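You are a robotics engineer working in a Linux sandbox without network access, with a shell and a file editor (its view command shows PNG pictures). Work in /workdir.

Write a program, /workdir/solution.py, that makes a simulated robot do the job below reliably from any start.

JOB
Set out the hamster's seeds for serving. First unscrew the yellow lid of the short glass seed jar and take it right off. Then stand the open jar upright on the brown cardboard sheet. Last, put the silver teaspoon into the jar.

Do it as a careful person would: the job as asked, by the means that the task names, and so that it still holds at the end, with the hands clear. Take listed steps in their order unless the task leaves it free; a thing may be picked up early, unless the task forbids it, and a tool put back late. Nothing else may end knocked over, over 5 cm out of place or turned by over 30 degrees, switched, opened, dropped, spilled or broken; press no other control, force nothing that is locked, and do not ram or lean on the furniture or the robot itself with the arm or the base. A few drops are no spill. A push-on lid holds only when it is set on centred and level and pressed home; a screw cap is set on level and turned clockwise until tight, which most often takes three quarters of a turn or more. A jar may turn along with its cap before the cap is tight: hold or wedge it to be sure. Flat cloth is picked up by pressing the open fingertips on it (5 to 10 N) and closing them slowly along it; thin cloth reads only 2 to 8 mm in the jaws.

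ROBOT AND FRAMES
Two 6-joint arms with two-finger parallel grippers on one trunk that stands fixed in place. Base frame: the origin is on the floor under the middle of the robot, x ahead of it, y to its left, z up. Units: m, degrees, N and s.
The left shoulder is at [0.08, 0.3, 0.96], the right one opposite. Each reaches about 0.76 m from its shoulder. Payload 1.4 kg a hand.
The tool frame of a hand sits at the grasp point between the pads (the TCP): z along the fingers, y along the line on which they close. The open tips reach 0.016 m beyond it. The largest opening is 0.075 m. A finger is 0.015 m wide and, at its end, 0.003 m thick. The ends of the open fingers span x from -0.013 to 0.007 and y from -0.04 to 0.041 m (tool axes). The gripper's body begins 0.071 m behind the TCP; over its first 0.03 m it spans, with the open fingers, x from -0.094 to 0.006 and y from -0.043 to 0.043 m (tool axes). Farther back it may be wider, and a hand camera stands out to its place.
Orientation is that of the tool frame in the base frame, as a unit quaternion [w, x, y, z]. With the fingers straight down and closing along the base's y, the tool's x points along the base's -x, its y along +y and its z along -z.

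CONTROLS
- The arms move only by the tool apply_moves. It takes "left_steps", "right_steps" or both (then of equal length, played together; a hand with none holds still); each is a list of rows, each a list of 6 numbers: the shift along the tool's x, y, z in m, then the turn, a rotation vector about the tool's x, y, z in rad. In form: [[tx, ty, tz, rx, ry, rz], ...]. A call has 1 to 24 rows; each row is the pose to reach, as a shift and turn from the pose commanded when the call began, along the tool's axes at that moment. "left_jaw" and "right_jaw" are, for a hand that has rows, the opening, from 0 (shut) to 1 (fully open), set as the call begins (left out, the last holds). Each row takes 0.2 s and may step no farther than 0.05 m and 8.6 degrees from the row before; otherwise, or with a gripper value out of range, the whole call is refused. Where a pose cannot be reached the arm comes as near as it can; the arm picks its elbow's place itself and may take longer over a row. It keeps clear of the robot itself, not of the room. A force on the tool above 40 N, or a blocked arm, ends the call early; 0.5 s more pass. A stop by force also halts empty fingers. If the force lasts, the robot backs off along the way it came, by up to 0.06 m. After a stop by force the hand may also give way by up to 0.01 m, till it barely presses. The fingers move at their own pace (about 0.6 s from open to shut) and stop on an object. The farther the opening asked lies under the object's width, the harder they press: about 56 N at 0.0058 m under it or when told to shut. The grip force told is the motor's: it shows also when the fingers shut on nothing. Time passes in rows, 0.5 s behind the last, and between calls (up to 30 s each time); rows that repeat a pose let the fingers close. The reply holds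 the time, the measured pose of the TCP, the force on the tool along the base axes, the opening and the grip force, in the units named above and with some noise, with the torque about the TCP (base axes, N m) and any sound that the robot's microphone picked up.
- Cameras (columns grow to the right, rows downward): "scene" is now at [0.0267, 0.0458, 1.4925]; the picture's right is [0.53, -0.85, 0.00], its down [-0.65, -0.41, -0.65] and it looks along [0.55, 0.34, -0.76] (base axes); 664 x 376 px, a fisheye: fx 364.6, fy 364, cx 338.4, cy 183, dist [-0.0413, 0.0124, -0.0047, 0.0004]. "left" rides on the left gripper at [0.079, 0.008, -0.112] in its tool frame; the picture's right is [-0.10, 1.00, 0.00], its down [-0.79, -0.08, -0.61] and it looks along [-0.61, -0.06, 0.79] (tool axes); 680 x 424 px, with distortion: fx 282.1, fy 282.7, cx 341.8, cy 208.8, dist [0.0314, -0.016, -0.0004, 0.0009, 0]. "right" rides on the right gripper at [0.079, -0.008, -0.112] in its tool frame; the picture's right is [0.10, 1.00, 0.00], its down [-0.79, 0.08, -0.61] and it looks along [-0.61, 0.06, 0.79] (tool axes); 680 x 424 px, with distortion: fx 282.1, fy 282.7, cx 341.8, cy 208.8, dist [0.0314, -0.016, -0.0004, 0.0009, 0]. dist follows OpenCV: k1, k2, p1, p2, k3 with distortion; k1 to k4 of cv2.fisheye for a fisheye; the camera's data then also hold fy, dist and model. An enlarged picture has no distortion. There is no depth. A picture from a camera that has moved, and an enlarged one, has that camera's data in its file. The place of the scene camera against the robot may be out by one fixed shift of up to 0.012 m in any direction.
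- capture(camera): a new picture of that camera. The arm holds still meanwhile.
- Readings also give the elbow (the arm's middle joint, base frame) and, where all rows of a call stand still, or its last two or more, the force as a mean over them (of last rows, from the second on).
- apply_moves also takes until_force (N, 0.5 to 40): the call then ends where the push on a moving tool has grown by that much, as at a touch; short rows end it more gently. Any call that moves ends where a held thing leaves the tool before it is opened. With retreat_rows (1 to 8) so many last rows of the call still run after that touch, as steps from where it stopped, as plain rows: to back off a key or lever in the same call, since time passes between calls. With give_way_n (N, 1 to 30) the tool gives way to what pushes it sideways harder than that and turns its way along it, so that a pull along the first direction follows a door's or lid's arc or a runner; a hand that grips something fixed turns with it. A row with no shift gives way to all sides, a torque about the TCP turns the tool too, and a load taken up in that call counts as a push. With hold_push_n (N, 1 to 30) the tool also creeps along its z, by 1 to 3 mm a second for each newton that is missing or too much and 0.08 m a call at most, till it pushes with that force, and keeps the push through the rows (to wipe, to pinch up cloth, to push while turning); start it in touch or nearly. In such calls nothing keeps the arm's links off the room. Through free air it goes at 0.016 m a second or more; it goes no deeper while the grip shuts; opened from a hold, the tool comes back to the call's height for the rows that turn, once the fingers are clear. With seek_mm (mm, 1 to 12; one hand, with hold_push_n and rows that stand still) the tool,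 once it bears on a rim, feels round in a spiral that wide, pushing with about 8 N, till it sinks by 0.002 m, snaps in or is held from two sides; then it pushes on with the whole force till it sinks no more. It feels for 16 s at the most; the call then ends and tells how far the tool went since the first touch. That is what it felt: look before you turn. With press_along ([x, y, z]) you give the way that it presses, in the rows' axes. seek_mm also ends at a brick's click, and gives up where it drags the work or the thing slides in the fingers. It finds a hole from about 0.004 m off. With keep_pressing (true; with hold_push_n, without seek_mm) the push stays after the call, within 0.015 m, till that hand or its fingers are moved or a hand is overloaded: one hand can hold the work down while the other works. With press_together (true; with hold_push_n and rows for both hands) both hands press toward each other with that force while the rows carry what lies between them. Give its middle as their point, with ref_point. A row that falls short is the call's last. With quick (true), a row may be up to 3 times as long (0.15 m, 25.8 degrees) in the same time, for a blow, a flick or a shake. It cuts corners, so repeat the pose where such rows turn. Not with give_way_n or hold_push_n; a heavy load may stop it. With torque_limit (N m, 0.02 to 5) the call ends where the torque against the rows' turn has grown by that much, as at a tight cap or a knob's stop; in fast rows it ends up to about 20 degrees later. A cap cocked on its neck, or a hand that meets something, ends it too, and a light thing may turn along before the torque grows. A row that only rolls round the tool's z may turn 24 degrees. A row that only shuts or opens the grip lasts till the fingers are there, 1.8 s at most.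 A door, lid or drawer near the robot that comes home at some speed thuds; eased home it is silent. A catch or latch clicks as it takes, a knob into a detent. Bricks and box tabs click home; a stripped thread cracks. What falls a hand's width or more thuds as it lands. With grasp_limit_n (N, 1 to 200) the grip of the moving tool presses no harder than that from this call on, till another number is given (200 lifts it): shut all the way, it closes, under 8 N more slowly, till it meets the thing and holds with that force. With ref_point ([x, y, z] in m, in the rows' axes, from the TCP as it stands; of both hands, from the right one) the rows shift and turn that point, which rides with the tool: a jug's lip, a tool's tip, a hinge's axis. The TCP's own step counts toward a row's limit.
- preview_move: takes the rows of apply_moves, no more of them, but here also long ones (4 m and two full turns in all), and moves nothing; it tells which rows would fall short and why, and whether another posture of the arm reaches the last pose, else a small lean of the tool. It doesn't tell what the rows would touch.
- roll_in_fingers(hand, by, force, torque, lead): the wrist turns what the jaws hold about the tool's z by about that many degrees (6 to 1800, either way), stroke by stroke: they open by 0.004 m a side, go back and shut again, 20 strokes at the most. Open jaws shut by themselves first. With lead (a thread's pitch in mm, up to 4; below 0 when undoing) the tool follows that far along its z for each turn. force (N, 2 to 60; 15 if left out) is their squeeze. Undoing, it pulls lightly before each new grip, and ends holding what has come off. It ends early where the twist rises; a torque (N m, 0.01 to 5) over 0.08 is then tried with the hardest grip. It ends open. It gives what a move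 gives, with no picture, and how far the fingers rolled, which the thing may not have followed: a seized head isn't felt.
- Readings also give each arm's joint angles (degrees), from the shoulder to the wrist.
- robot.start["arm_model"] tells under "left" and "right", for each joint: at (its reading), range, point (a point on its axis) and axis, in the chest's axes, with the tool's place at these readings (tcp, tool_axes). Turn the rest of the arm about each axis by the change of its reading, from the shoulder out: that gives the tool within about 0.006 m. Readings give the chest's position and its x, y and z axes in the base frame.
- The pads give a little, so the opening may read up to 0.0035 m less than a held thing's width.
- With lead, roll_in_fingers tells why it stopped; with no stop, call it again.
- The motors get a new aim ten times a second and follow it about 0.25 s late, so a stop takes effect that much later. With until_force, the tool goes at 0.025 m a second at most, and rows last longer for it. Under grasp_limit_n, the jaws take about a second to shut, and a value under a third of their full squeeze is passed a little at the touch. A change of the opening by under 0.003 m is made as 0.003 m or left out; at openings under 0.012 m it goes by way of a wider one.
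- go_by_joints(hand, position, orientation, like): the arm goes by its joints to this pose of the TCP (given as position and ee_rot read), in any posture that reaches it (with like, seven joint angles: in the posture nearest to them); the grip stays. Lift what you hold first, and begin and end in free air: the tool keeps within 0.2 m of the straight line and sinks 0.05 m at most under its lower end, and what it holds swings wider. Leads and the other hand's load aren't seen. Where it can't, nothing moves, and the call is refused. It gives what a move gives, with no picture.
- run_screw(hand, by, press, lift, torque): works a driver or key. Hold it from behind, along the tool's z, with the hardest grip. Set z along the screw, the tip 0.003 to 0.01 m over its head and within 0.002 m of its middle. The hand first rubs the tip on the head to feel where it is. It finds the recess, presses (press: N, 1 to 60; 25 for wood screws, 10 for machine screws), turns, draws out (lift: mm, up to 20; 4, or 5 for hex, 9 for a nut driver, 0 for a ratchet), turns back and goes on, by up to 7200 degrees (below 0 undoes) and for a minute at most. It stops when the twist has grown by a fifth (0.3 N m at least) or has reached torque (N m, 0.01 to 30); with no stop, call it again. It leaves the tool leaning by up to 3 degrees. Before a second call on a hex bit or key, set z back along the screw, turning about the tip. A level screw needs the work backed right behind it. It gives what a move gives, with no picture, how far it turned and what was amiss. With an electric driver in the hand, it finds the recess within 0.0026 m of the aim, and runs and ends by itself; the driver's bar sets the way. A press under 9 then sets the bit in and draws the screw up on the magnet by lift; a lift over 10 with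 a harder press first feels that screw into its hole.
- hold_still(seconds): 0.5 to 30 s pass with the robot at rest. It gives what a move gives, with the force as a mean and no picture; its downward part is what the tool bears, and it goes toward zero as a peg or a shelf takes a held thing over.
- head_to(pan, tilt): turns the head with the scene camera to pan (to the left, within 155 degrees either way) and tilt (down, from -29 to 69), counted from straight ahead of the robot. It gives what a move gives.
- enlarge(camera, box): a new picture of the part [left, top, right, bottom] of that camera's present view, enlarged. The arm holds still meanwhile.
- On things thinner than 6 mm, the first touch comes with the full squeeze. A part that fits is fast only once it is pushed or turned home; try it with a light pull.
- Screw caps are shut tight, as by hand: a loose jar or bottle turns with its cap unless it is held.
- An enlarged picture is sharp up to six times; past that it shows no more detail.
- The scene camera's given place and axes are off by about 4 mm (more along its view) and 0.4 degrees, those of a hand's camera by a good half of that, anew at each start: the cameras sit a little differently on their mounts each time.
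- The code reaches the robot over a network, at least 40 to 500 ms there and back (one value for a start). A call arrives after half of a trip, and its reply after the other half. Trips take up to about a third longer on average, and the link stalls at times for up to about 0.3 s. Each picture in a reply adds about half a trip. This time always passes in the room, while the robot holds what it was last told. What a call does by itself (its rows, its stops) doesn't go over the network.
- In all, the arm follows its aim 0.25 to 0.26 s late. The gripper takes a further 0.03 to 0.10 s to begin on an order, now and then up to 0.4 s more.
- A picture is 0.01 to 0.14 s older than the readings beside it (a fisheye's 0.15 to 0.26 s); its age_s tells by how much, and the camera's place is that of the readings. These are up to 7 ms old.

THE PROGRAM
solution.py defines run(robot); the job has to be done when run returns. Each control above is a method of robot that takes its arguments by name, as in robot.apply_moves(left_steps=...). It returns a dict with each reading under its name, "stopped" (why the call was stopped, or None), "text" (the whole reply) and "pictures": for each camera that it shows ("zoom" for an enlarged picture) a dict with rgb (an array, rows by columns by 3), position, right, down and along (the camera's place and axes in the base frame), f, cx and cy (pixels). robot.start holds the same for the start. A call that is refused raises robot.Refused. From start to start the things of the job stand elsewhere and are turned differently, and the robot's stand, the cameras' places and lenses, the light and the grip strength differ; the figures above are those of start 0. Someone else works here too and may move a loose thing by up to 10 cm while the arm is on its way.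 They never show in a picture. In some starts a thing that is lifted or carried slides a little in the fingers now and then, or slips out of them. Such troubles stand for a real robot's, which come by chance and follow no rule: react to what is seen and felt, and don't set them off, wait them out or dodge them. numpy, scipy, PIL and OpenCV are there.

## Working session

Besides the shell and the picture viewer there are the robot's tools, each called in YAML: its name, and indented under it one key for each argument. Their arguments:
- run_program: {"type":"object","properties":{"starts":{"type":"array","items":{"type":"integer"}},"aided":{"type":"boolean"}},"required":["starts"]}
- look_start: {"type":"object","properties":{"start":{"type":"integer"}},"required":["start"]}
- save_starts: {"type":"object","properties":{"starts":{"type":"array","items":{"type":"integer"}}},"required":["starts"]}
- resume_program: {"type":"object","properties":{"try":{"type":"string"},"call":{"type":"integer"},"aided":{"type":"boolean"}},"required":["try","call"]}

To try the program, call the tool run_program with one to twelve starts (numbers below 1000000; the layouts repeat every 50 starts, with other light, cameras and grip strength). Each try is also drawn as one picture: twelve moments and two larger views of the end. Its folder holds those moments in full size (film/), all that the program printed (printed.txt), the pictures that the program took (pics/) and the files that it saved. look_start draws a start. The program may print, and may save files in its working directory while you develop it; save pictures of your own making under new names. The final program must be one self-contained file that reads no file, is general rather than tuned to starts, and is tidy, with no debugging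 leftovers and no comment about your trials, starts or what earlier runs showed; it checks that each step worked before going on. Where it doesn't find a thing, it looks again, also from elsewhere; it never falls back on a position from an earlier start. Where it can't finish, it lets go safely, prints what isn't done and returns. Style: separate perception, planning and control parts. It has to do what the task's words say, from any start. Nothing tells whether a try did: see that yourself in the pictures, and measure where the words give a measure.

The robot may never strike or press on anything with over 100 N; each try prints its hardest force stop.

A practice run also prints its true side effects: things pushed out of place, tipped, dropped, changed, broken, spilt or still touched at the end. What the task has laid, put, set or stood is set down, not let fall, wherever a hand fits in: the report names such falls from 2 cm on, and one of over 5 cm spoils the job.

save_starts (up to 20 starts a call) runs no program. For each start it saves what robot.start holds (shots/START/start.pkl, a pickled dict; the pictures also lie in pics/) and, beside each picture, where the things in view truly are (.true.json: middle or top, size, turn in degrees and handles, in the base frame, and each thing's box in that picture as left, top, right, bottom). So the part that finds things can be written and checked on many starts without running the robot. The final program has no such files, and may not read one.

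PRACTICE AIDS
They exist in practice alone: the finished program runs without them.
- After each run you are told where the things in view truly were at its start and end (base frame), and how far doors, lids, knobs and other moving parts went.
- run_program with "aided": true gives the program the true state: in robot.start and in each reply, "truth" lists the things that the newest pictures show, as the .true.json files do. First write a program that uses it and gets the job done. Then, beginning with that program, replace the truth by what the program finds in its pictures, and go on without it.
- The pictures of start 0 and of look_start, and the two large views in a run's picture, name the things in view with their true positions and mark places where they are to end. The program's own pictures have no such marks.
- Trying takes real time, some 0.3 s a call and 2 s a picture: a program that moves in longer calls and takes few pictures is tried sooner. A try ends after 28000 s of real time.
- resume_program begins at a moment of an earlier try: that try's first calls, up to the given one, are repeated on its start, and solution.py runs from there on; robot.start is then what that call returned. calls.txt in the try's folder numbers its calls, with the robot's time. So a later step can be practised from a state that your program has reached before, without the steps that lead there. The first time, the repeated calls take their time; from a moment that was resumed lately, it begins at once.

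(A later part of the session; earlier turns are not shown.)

View /tmp/m0.png

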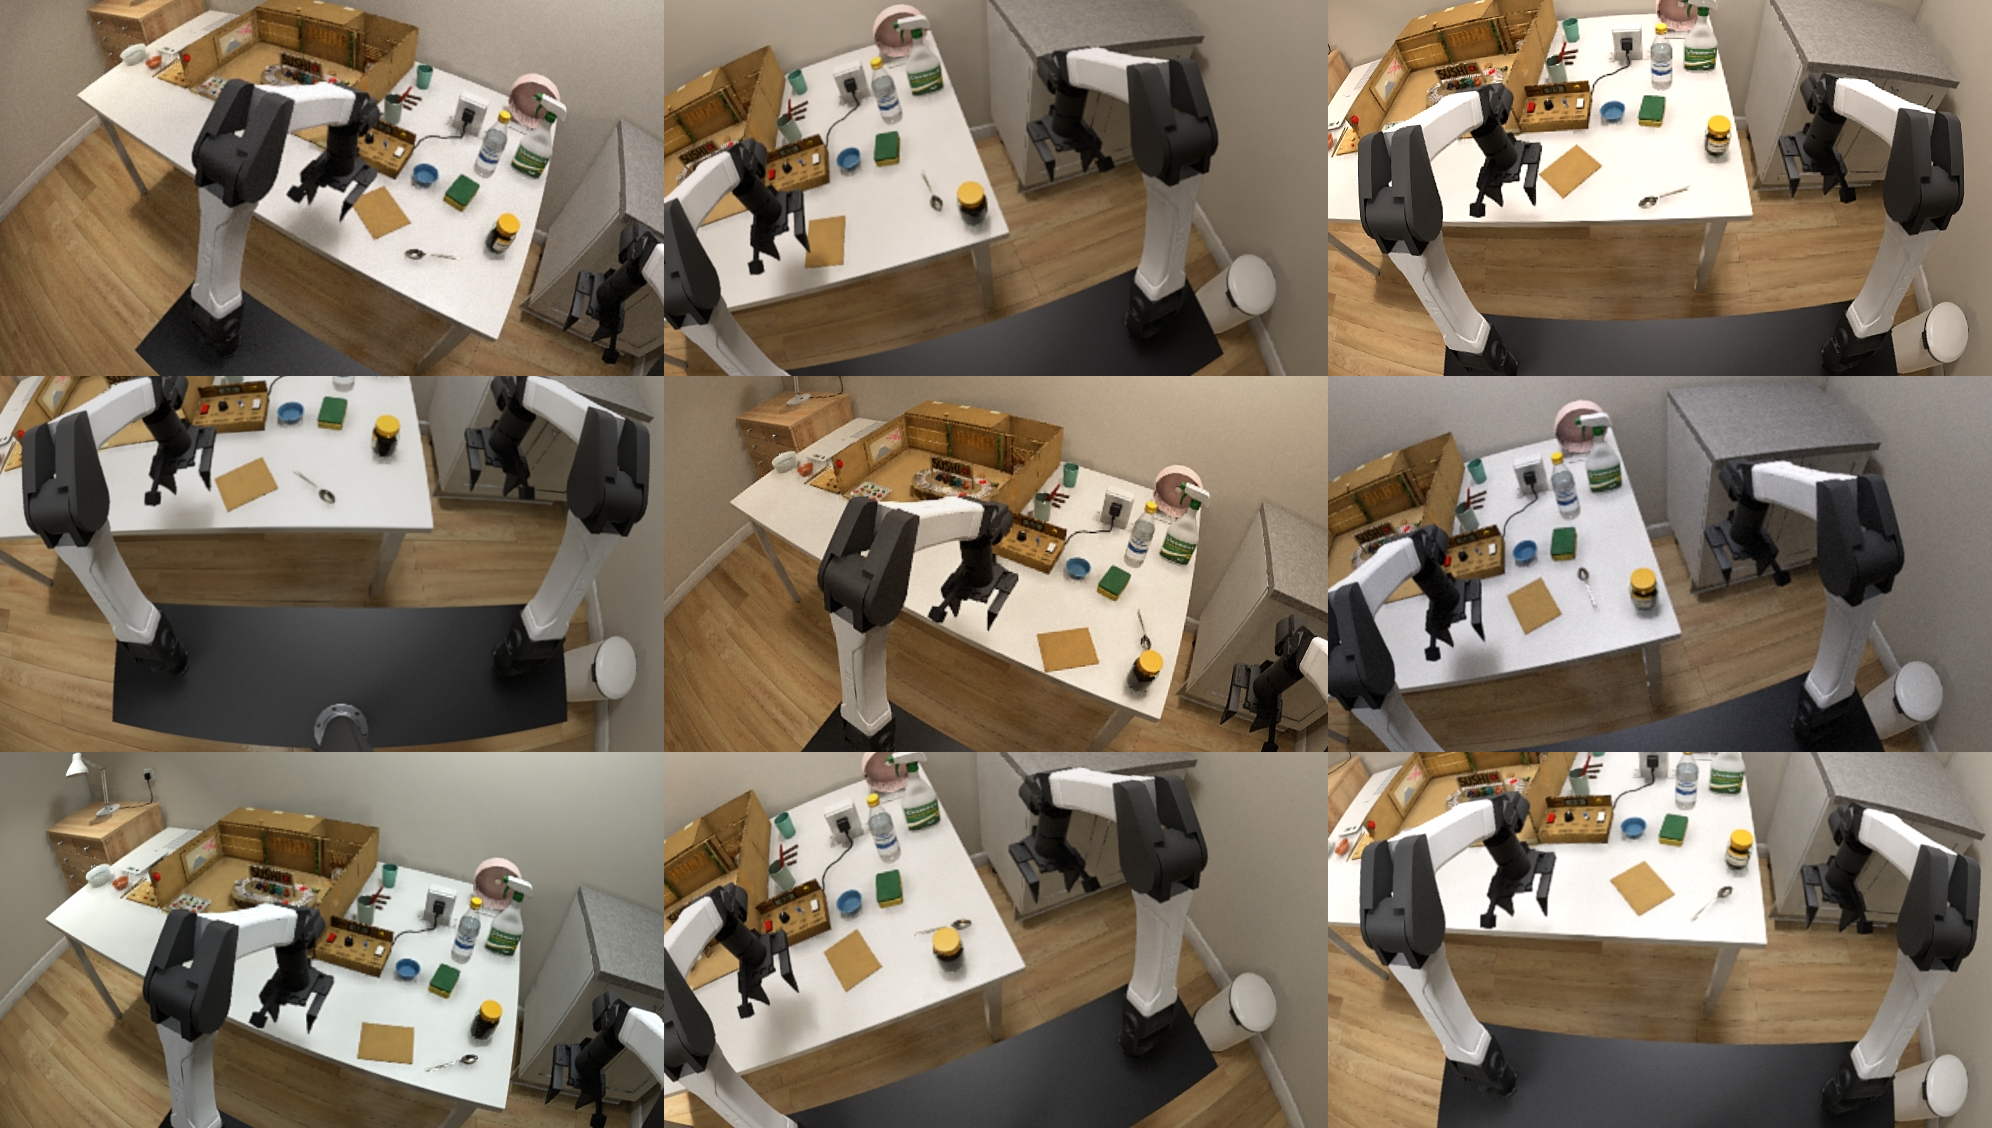

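View /tmp/m1.png

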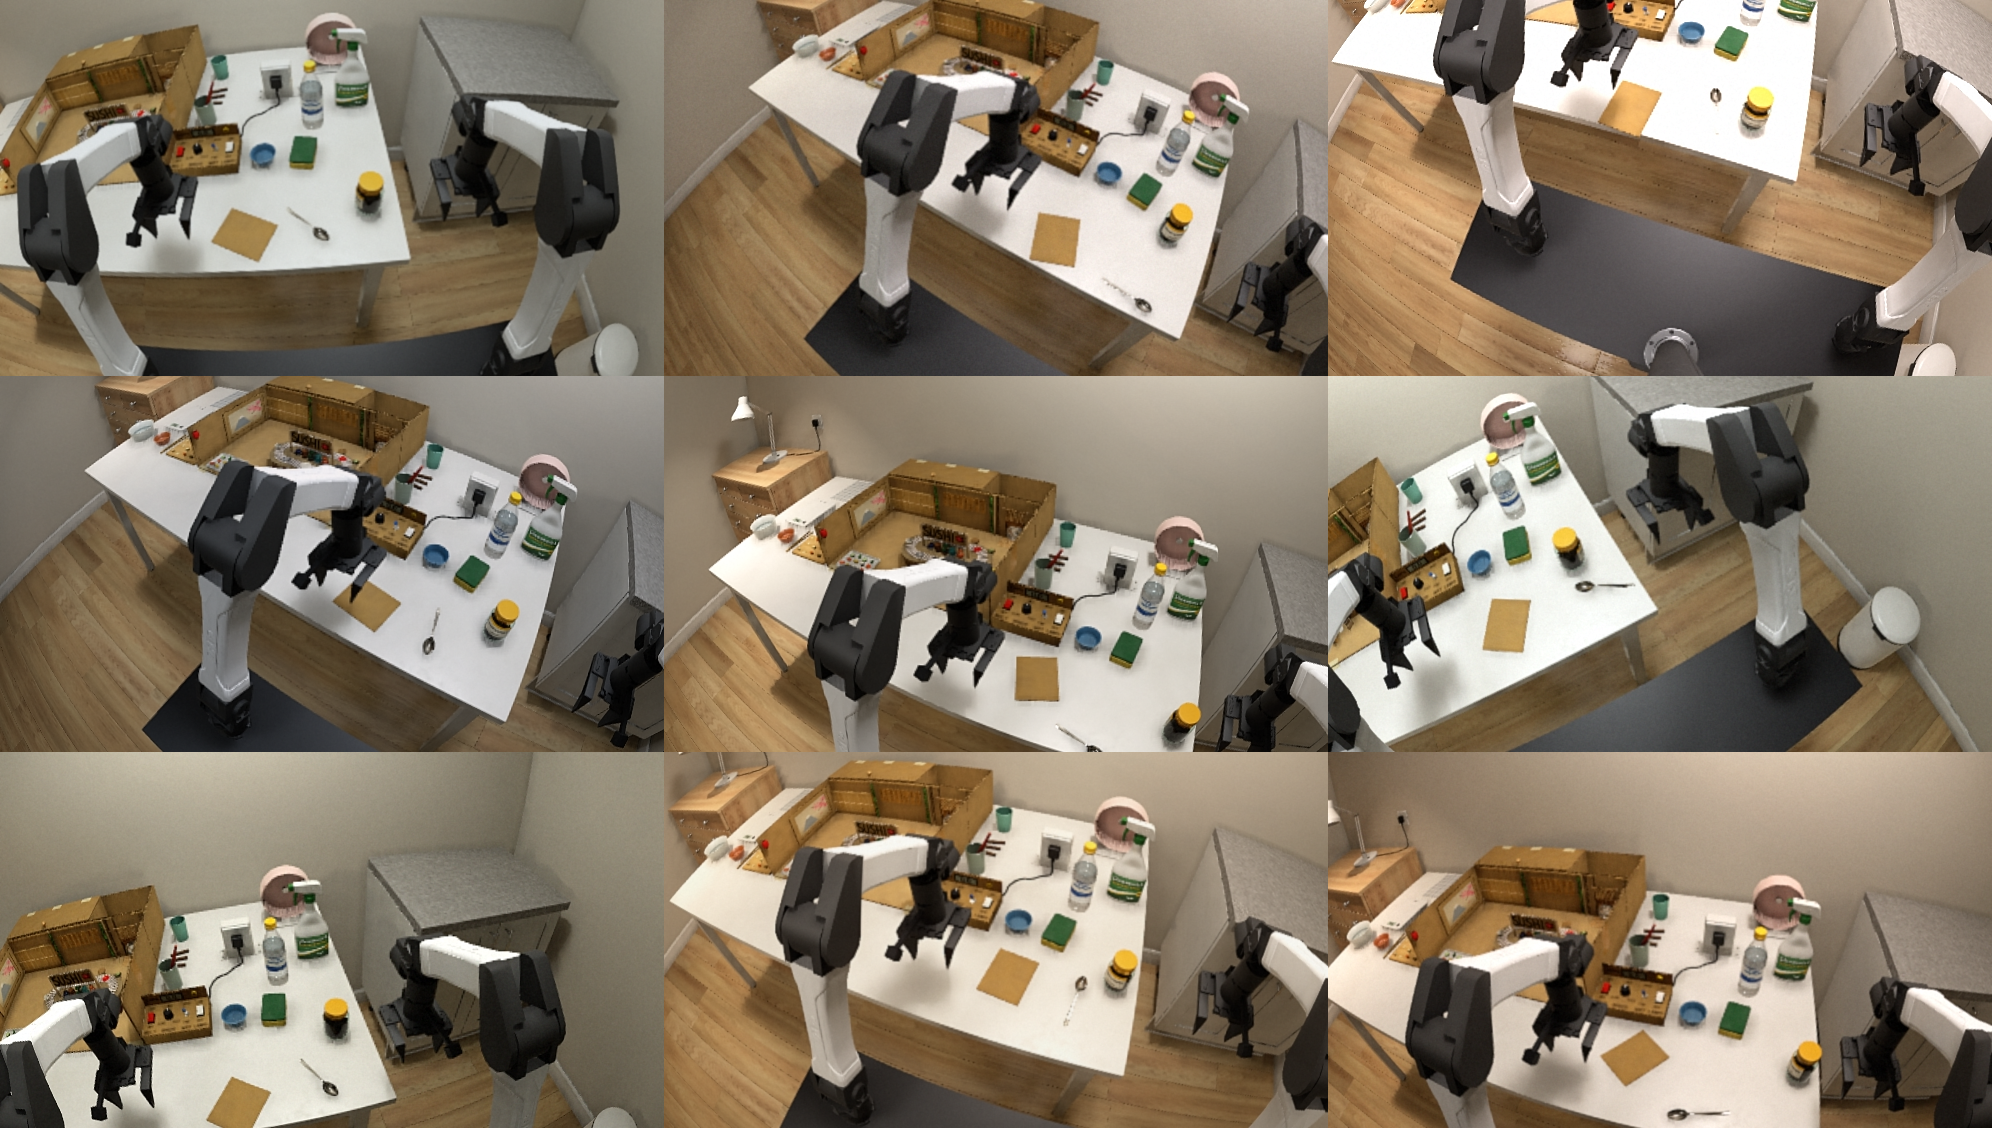

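View /tmp/m2.png

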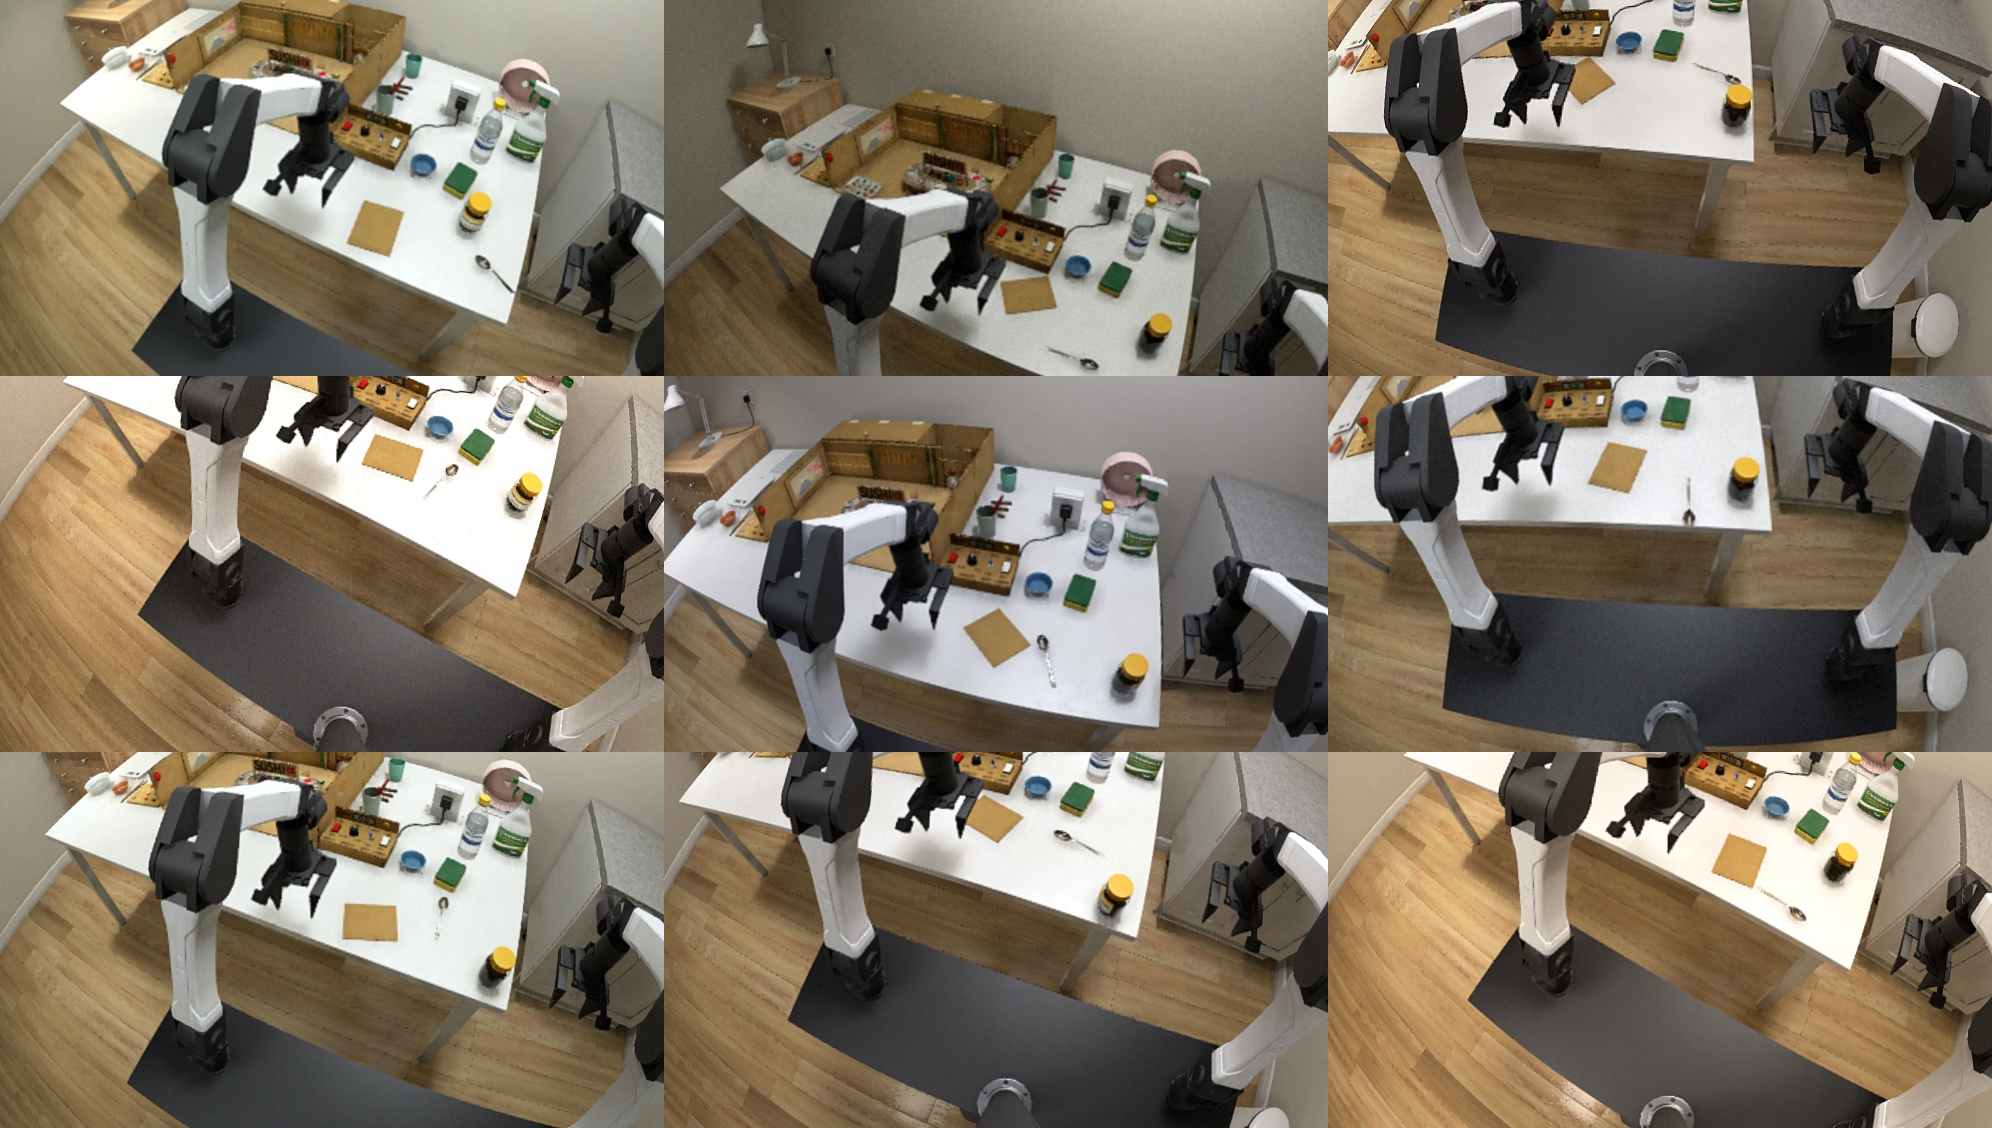

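```bash
cd /workdir; mkdir -p dev; cat > dev/base.py <<'E'
import numpy as np, cv2, pickle
from scipy.spatial.transform import Rotation as Rot
from scipy.optimize import least_squares
np.set_printoptions(precision=4, suppress=True, linewidth=200)
def q2R(q): return Rot.from_quat([q[1],q[2],q[3],q[0]]).as_matrix()
def R2q(R):
    x,y,z,w=Rot.from_matrix(R).as_quat(); return [float(w),float(x),float(y),float(z)]
def rv(v): return Rot.from_rotvec(v).as_matrix()
def Rz(d): return rv([0,0,np.radians(d)])
def Ry(d): return rv([0,np.radians(d),0])
def Rx(d): return rv([np.radians(d),0,0])
DOWN=np.diag([-1.,1,-1])
def project(pic,P):
    P=np.atleast_2d(P)-pic['position']
    x,y,z=P@pic['right'],P@pic['down'],P@pic['along']
    m=pic.get('model'); fy=pic.get('fy',pic['f'])
    if m=='fisheye':
        r=np.hypot(x,y)+1e-12; t=np.arctan2(r,z); k=pic['dist']
        d=t*(1+k[0]*t**2+k[1]*t**4+k[2]*t**6+k[3]*t**8)/r
        u,v=x*d,y*d
    else:
        u,v=x/z,y/z
        if m=='radial':
            k1,k2,p1,p2,k3=pic['dist']; r2=u*u+v*v; s=1+k1*r2+k2*r2**2+k3*r2**3
            u,v=u*s+2*p1*u*v+p2*(r2+2*u*u), v*s+p1*(r2+2*v*v)+2*p2*u*v
    return np.stack([pic['cx']+pic['f']*u,pic['cy']+fy*v],-1)
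class Kin:
    def __init__(s,m,chest):
        s.at=np.array(m['at']); s.rng=np.array(m['range']); s.pt=np.array(m['point'])+chest; s.ax=np.array(m['axis'])
        s.p=np.array(m['tcp'])+chest; s.R=np.array(m['tool_axes']).T
        s.idx=[i for i in range(7) if np.linalg.norm(s.ax[i])>0.5]
    def fk(s,q,pts=False):
        R=np.eye(3); t=np.zeros(3); P=[]
        for i in s.idx:
            P.append(R@s.pt[i]+t)
            Ri=rv(s.ax[i]/np.linalg.norm(s.ax[i])*np.radians(q[i]-s.at[i]))
            t=R@(s.pt[i]-Ri@s.pt[i])+t; R=R@Ri
        if pts: return R@s.p+t,R@s.R,np.array(P)
        return R@s.p+t,R@s.R
    def ik(s,p,R,q0=None):
        q0=s.at if q0 is None else np.array(q0,float)
        def full(x):
            q=np.zeros(7); q[s.idx]=x; return q
        def res(x):
            pp,RR=s.fk(full(x))
            return np.r_[(pp-p)*1000,Rot.from_matrix(RR@R.T).as_rotvec()*200]
        lo,hi=s.rng[s.idx].T
        r=least_squares(res,np.clip(q0[s.idx],lo+.1,hi-.1),bounds=(lo,hi))
        return full(r.x),np.linalg.norm(r.fun)
class Rob:
    def __init__(s,robot):
        s.r=robot; s.last=robot.start
    def call(s,name,**k):
        s.last=getattr(s.r,name)(**k); return s.last
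    def pose(s,h): return np.array(s.last[h+'_position']),q2R(s.last[h+'_ee_rot'])
    def rows(s,h,p,R,step=0.03,ang=7):
        p0,R0=s.pose(h); d=R0.T@(np.array(p)-p0); w=Rot.from_matrix(R0.T@R).as_rotvec()
        n=int(max(1,np.ceil(np.linalg.norm(d)/step),np.ceil(np.degrees(np.linalg.norm(w))/ang)))
        return [list(np.r_[d,w]*(i+1)/n) for i in range(n)]
    def move(s,h,p,R,jaw=None,step=0.03,ang=7,**k):
        while True:
            rows=s.rows(h,p,R,step,ang)
            kw={h+'_steps':rows[:24]}
            if jaw is not None: kw[h+'_jaw']=jaw
            r=s.call('apply_moves',**kw,**k)
            if len(rows)<=24 or r['stopped']: return r
def save(name,obj): pickle.dump(obj,open(name,'wb'))
E
cat > dev/e1.py <<'E'
def box(pic,P,w):
    u,v=project(pic,P)[0]; return [int(u-w),int(v-w*0.7),int(u+w),int(v+w*0.7)]
def run(robot):
    b=Rob(robot)
    T={t['name']:t for t in robot.start['truth']}
    r=b.call('head_to',pan=0,tilt=55); print(r['text']); print(r.keys(), r['pictures'].keys())
    pic=b.call('capture',camera='scene')['pictures']['scene']
    print(b.last['text'])
    for n in ['seed jar','teaspoon']:
        r=b.call('enlarge',camera='scene',box=box(pic,T[n]['centre'],55))
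    print(r['text'],{k:(v if k!='rgb' else v.shape) for k,v in r['pictures']['zoom'].items()})
    r=b.move('left',[0.45,0.1,1.0],DOWN); print(r['text'], r['pictures'].keys())
    # left hand horizontal, pointing right, side to the scene camera
    R=Rz(-60)@Ry(-90)@DOWN
    r=b.move('left',[0.45,0.0,1.05],R); print(r['text'])
    r=b.call('enlarge',camera='scene',box=box(pic,np.array([0.45,0.0,1.05])-0.1*R[:,2],120))
    R2=Rz(40)@Ry(-100)@DOWN
    r=b.move('right',[0.36,-0.14,1.12],R2); print(r['text'])
    b.call('capture',camera='right'); b.call('capture',camera='left')
    r=b.move('left',[0.45,0.0,1.05],R@Rz(90)); print(r['text'])
    r=b.call('enlarge',camera='scene',box=box(pic,np.array([0.45,0.0,1.05])-0.1*R[:,2],120))
    b.call('capture',camera='right')
    r=b.move('left',[0.45,0.0,1.05],R@Rz(90),jaw=0.0); print(r['text'])
    b.call('hold_still',seconds=1)
    r=b.call('enlarge',camera='scene',box=box(pic,np.array([0.45,0.0,1.05])-0.1*R[:,2],120))
    b.call('capture',camera='left')
    r=b.call('preview_move',left_steps=[[0,0,0.3,0,0,0]]); print(r)
E
cat dev/base.py dev/e1.py > solution.py
```

```text
(no output)
```

run_program:
  starts: [0]
  aided: true

```text
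start 0: the program crashed; ended at 2 s after 4 calls; force stops 0; side effects: none; picture: runs/003_start0/film.png
truly, at the start (base frame, m): seed jar middle [0.601, -0.068, 0.799], turned -46.0 degrees; cardboard offcut middle [0.539, 0.235, 0.752], turned 58.0 degrees; teaspoon middle [0.49, 0.062, 0.757], turned 117.0 degrees; seed jar lid middle [0.601, -0.068, 0.844], turned -46.0 degrees; lantern switch middle [0.712, 0.27, 0.798], turned to -11.0 degrees (shut -11.0, open 11.0); speed dial middle [0.712, 0.363, 0.802], turned to 0.0 degrees (shut -120.0, open 120.0); water dish middle [0.7, 0.18, 0.765], turned -90.0 degrees; lap reset button middle [0.764, 0.284, 0.814], slid to -0.0 (shut 0.0, open 0.002); sponge middle [0.7, 0.07, 0.766]
truly, at the end (base frame, m): seed jar middle [0.601, -0.068, 0.799], turned -46.0 degrees; cardboard offcut middle [0.539, 0.235, 0.752], turned 58.0 degrees; teaspoon middle [0.49, 0.062, 0.757], turned 117.0 degrees; seed jar lid middle [0.601, -0.068, 0.844], turned -46.0 degrees; lantern switch middle [0.712, 0.27, 0.798], turned to -11.0 degrees (shut -11.0, open 11.0); speed dial middle [0.712, 0.363, 0.802], turned to 0.0 degrees (shut -120.0, open 120.0); water dish middle [0.7, 0.18, 0.765], turned -90.0 degrees; lap reset button middle [0.764, 0.284, 0.814], slid to -0.0 (shut 0.0, open 0.002); sponge middle [0.7, 0.07, 0.766]
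truly, parts that move: lantern switch turns from -11 (shut) to 11 (open) degrees: -11 at the start, -11 to -11 on the way, -11 at the end; speed dial turns from -120 (shut) to 120 (open) degrees: 0 at the start, 0 to 0 on the way, 0 at the end; lap reset button slides from 0 (shut) to 2 (open) mm: -0 at the start, -0 to -0 on the way, -0 at the end
time_s: 1.4
left_position: [0.3987, 0.2995, 0.8844]
left_ee_rot: [0.003, 0.005, 1.0, 0.004]
left_contact_force: [-0.4, -1.0, -0.4]
left_torque: [0.04, -0.01, 0.01]
left_grip_width: 0.075
left_finger_force: 0.0
left_joint angles: [0.3, 26.8, 0.0, 93.2, 59.6, 90.5, -0.2]
left_elbow: [0.199, 0.299, 1.1959]
right_position: [0.3971, -0.2995, 0.8842]
right_ee_rot: [0.0, -0.005, 1.0, -0.003]
right_contact_force: [-0.3, -0.4, 0.1]
right_torque: [0.02, 0.01, 0.0]
right_grip_width: 0.075
right_finger_force: 0.1
right_joint angles: [0.3, 26.8, 0.0, 93.3, 59.9, 90.3, -0.3]
right_elbow: [0.1989, -0.299, 1.1959]
chest position: [0.0001, 0.0001, 0.9599]
chest axes: [[1.0, 0.0, 0.0], [0.0, 1.0, 0.0], [0.0, 0.0, 1.0]]
head pan, tilt: [-0.1, 55.0]
dict_keys(['stopped', 'text', 'time_s', 'left_position', 'left_ee_rot', 'left_contact_force', 'left_torque', 'left_grip_width', 'left_finger_force', 'left_joint angles', 'left_elbow', 'right_position', 'right_ee_rot', 'right_contact_force', 'right_torque', 'right_grip_width', 'right_finger_force', 'right_joint angles', 'right_elbow', 'chest position', 'chest axes', 'head pan, tilt', 'truth', 'pictures']) dict_keys([])
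taken
5.90 times; it has an f, cx and cy of its own {'position': array([ 0.0337, -0.0001,  1.4848]), 'right': array([-0.0011, -1.    ,  0.    ]), 'down': array([-0.8195,  0.0009, -0.5731]), 'along': array([ 0.5731, -0.0007, -0.8195]), 'f': 2150.8, 'cx': 499.5, 'cy': 225.2, 'age_s': 0.199, 'rgb': (664, 664, 3)}
Traceback (most recent call last):
  File "solution.py", line 79, in run
    r=b.move('left',[0.45,0.1,1.0],DOWN); print(r['text'], r['pictures'].keys())
  File "solution.py", line 62, in move
    rows=s.rows(h,p,R,step,ang)
  File "solution.py", line 57, in rows
    p0,R0=s.pose(h); d=R0.T@(np.array(p)-p0); w=Rot.from_matrix(R0.T@R).as_rotvec()
          ~~~~~~^^^
  File "solution.py", line 55, in pose
    def pose(s,h): return np.array(s.last[h+'_position']),q2R(s.last[h+'_ee_rot'])
                                   ~~~~~~^^^^^^^^^^^^^^^
KeyError: 'left_position'
```

```bash
cd /workdir; python3 - <<'E'
s=open('dev/base.py').read()
s=s.replace("s.last=getattr(s.r,name)(**k); return s.last","r=getattr(s.r,name)(**k)\n        if 'left_position' in r: s.last=r\n        return r")
open('dev/base.py','w').write(s)
E
cat dev/base.py dev/e1.py > solution.py
```

```text
(no output)
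```

run_program:
  starts: [0]
  aided: true

```text
start 0: the program ran to its end; ended at 18 s after 18 calls; force stops 0; side effects: none; picture: runs/004_start0/film.png
truly, at the start (base frame, m): seed jar middle [0.601, -0.068, 0.799], turned -46.0 degrees; cardboard offcut middle [0.539, 0.235, 0.752], turned 58.0 degrees; teaspoon middle [0.49, 0.062, 0.757], turned 117.0 degrees; seed jar lid middle [0.601, -0.068, 0.844], turned -46.0 degrees; lantern switch middle [0.712, 0.27, 0.798], turned to -11.0 degrees (shut -11.0, open 11.0); speed dial middle [0.712, 0.363, 0.802], turned to 0.0 degrees (shut -120.0, open 120.0); water dish middle [0.7, 0.18, 0.765], turned -90.0 degrees; lap reset button middle [0.764, 0.284, 0.814], slid to -0.0 (shut 0.0, open 0.002); sponge middle [0.7, 0.07, 0.766]
truly, at the end (base frame, m): seed jar middle [0.601, -0.068, 0.799], turned -46.0 degrees; cardboard offcut middle [0.539, 0.235, 0.752], turned 58.0 degrees; teaspoon middle [0.49, 0.062, 0.757], turned 117.0 degrees; seed jar lid middle [0.601, -0.068, 0.844], turned -46.0 degrees; sponge middle [0.7, 0.07, 0.766]; lid middle [0.83, 0.04, 0.96], turned -90.0 degrees; water dish middle [0.7, 0.18, 0.765], turned -90.0 degrees; water bottle middle [0.83, 0.04, 0.856], turned -90.0 degrees; lantern switch middle [0.712, 0.27, 0.798], turned to -11.0 degrees (shut -11.0, open 11.0); direction lever middle [0.704, 0.311, 0.814], turned to -24.0 degrees (shut -24.0, open 24.0)
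truly, parts that move: lantern switch turns from -11 (shut) to 11 (open) degrees: -11 at the start, -11 to -11 on the way, -11 at the end; speed dial turns from -120 (shut) to 120 (open) degrees: 0 at the start, 0 to 0 on the way, 0 at the end; lap reset button slides from 0 (shut) to 2 (open) mm: -0 at the start, -0 to -0 on the way, -0 at the end; direction lever turns from -24 (shut) to 24 (open) degrees: -24 at the start, -24 to -24 on the way, -24 at the end
me_s: 15.8
left_position: [0.4498, -0.0007, 1.0494]
left_ee_rot: [0.683, 0.683, 0.182, 0.182]
left_contact_force: [0.1, -0.5, 1.6]
left_torque: [0.01, 0.08, -0.01]
left_grip_width: 0.0
left_finger_force: 39.9
left_joint angles: [33.5, 9.5, 0.0, 137.0, -56.5, 63.3, -90.0]
left_elbow: [0.113, 0.265, 1.2199]
right_position: [0.3607, -0.1415, 1.1224]
right_ee_rot: [0.721, -0.218, 0.604, 0.26]
right_contact_force: [0.0, -1.1, 1.6]
right_torque: [-0.04, 0.0, 0.0]
right_grip_width: 0.075
right_finger_force: 0.1
right_joint angles: [16.2, -38.8, 0.0, 152.4, -34.7, 66.8, 4.3]
right_elbow: [-0.0801, -0.3402, 1.1659]
left joints allow a turn about the tool's z of: [20.0, -200.0]
chest position: [0.0001, 0.0001, 0.9599]
chest axes: [[1.0, 0.0, 0.0], [0.0, 1.0, 0.0], [0.0, 0.0, 1.0]]
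head pan, tilt: [0.1, 54.9]
{'stopped': None, 'text': 'every row is in reach', 'every row is in reach': '', 'truth': [{'name': 'seed jar', 'centre': [0.601, -0.068, 0.799], 'size': [0.066, 0.066, 0.098], 'yaw': -46.0, 'tilt': 0, 'foot_top_z': [0.75, 0.848]}, {'name': 'cardboard offcut', 'centre': [0.539, 0.235, 0.752], 'size': [0.132, 0.106, 0.004], 'yaw': 58.0, 'tilt': 0, 'foot_top_z': [0.75, 0.754]}, {'name': 'teaspoon', 'centre': [0.49, 0.062, 0.757], 'size': [0.14, 0.029, 0.014], 'yaw': 117.0, 'tilt': 0, 'foot_top_z': [0.75, 0.764], 'handles': [[0.499, 0.045, 0.757]]}, {'name': 'seed jar lid', 'centre': [0.601, -0.068, 0.844], 'size': [0.056, 0.056, 0.015], 'yaw': -46.0, 'tilt': 0, 'foot_top_z': [0.836, 0.851]}, {'name': 'sponge', 'centre': [0.7, 0.07, 0.766], 'corners': [[0.749, 0.092, 0.753], [0.661, 0.107, 0.753], [0.651, 0.048, 0.767], [0.739, 0.033, 0.779]], 'top_z': 0.782}, {'name': 'lid', 'centre': [0.83, 0.04, 0.96], 'size': [0.032, 0.032, 0.013], 'yaw': -90.0, 'tilt': 0, 'foot_top_z': [0.953, 0.966]}, {'name': 'water dish', 'centre': [0.7, 0.18, 0.765], 'size': [0.072, 0.07, 0.029], 'yaw': -90.0, 'tilt': 0, 'foot_top_z': [0.75, 0.779]}, {'name': 'water bottle', 'centre': [0.83, 0.04, 0.856], 'size': [0.064, 0.064, 0.213], 'yaw': -90.0, 'tilt': 0, 'foot_top_z': [0.75, 0.963]}, {'name': 'lantern switch', 'centre': [0.712, 0.27, 0.798], 'moves': 'turns', 'axis': [0.0, 1.0, 0.0], 'pivot': [0.712, 0.27, 0.796], 'now': -11.0, 'shut_open': [-11.0, 11.0]}, {'name': 'direction lever', 'centre': [0.704, 0.311, 0.814], 'handles': [[0.703, 0.311, 0.818]], 'moves': 'turns', 'axis': [0.0, 1.0, 0.0], 'pivot': [0.712, 0.311, 0.797], 'now': -24.0, 'shut_open': [-24.0, 24.0]}], 'pictures': {}}
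```

```bash
cd /workdir/runs/004_start0; ls . pics film; cat calls.txt | cut -c1-150; grep -v -E "chest|head pan|elbow|torque" printed.txt | cut -c1-200 | sed -n 18,75p; cat > /workdir/mont.py <<'E'
import sys
from PIL import Image, ImageDraw
out=sys.argv[1]; cols=int(sys.argv[2]); w=int(sys.argv[3]); fs=sys.argv[4:]
ims=[Image.open(f).convert('RGB') for f in fs]
ims=[i.resize((w,int(i.height*w/i.width)),Image.LANCZOS) for i in ims]
rows=[ims[k:k+cols] for k in range(0,len(ims),cols)]
H=sum(max(i.height for i in r) for r in rows)
W=Image.new('RGB',(w*cols,H)); y=0; n=0
for r in rows:
    for k,i in enumerate(r):
        ImageDraw.Draw(i).text((3,3),'/'.join(fs[n].split('/')[-3:]),fill=(255,0,0)); n+=1
        W.paste(i,(k*w,y))
    y+=max(i.height for i in r)
W.save(out)
E
```

```text
.:
calls.txt
film
film.png
pics
printed.txt
solution.py

film:
00_0s.png
01_0s.png
02_1s.png
03_1s.png
04_1s.png
05_7s.png
06_7s.png
07_14s.png
08_14s.png
09_14s.png
10_18s.png
11_18s.png

pics:
000_left.json
000_left.png
000_right.json
000_right.png
000_scene.json
000_scene.png
002_scene.json
002_scene.png
003_zoom.json
003_zoom.png
004_zoom.json
004_zoom.png
008_zoom.json
008_zoom.png
010_right.json
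010_right.png
011_left.json
011_left.png
014_zoom.json
014_zoom.png
015_right.json
015_right.png
018_zoom.json
018_zoom.png
019_left.json
019_left.png
1 1.4 s head_to
2 1.5 s capture
3 1.6 s enlarge
4 1.6 s enlarge
5 3.5 s apply_moves
6 7.0 s apply_moves
7 7.1 s enlarge
8 10.9 s apply_moves
9 10.9 s capture
10 11.0 s capture
11 14.4 s apply_moves
12 14.4 s enlarge
13 14.5 s capture
14 15.8 s apply_moves
15 17.4 s hold_still
16 17.4 s enlarge
17 17.5 s capture
18 17.6 s preview_move
left_grip_width: 0.075
left_finger_force: 0.0
left_joint angles: [0.3, 26.8, 0.0, 93.2, 59.6, 90.5, -0.2]
right_position: [0.3971, -0.2995, 0.8842]
right_ee_rot: [0.0, -0.005, 1.0, -0.003]
right_contact_force: [-0.3, -0.4, 0.1]
right_grip_width: 0.075
right_finger_force: 0.1
right_joint angles: [0.3, 26.8, 0.0, 93.3, 59.9, 90.3, -0.3]
5.89 times; it has an f, cx and cy of its own {'position': array([0.0338, 0.0001, 1.4849]), 'right': array([ 0.0011, -1.    ,  0.    ]), 'down': array([-0.8183, -0.0009, -0.5749]), 'along': array([ 0.
time_s: 3.5
left_position: [0.4504, 0.15, 0.9682]
left_ee_rot: [0.037, 0.001, 0.999, -0.011]
left_contact_force: [-7.8, 2.7, -6.4]
left_grip_width: 0.075
left_finger_force: 0.1
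left_joint angles: [19.1, 41.3, 0.0, 50.4, 83.9, 90.1, 19.0]
left hand out of reach, approached as far as the arm can: row 6 (row 6: joint 4 at its end (1 is at the shoulder); short by 0.006 m and 0.0 degrees)
right_position: [0.3971, -0.2997, 0.8843]
right_ee_rot: [0.0, -0.004, 1.0, -0.003]
right_contact_force: [0.2, -0.7, 0.2]
right_grip_width: 0.075
right_finger_force: 0.0
right_joint angles: [0.2, 26.8, 0.0, 93.3, 59.9, 90.3, -0.3]
left joints allow a turn about the tool's z of: [140.0, -100.0]
time_s: 7.0
left_position: [0.4427, 0.0047, 1.0523]
left_ee_rot: [0.591, 0.346, 0.636, -0.356]
left_contact_force: [0.1, -0.1, 3.3]
left_grip_width: 0.075
left_finger_force: 0.1
left_joint angles: [26.9, 4.3, 0.0, 126.6, -37.6, 57.4, 0.7]
right_position: [0.3971, -0.2996, 0.8842]
right_ee_rot: [0.0, -0.005, 1.0, -0.003]
right_contact_force: [-0.2, -0.5, 0.0]
right_grip_width: 0.075
right_finger_force: 0.0
right_joint angles: [0.3, 26.8, 0.0, 93.3, 59.9, 90.3, -0.3]
left joints allow a turn about the tool's z of: [110.0, -110.0]
time_s: 10.9
left_position: [0.4425, 0.0046, 1.052]
left_ee_rot: [0.591, 0.346, 0.636, -0.355]
left_contact_force: [0.9, 0.5, 1.9]
left_grip_width: 0.075
left_finger_force: 0.0
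left_joint angles: [26.9, 4.3, 0.0, 126.6, -37.6, 57.4, 0.7]
right_position: [0.3609, -0.1417, 1.1228]
right_ee_rot: [0.722, -0.218, 0.603, 0.259]
right_contact_force: [2.1, -1.4, 2.4]
right_grip_width: 0.075
right_finger_force: 0.0
right_joint angles: [16.2, -38.8, 0.0, 152.4, -34.7, 66.9, 4.3]
right joints allow a turn about the tool's z of: [110.0, -120.0]
time_s: 14.4
left_position: [0.4494, -0.0013, 1.0488]
left_ee_rot: [0.684, 0.683, 0.182, 0.179]
left_contact_force: [-0.9, 0.6, 3.2]
left_grip_width: 0.075
```

```bash
cd /workdir/runs/004_start0/pics; python3 /workdir/mont.py /tmp/a.png 3 640 003_zoom.png 004_zoom.png 008_zoom.png 014_zoom.png 018_zoom.png 010_right.png 015_right.png 019_left.png 011_left.png
```

```text
(no output)
```

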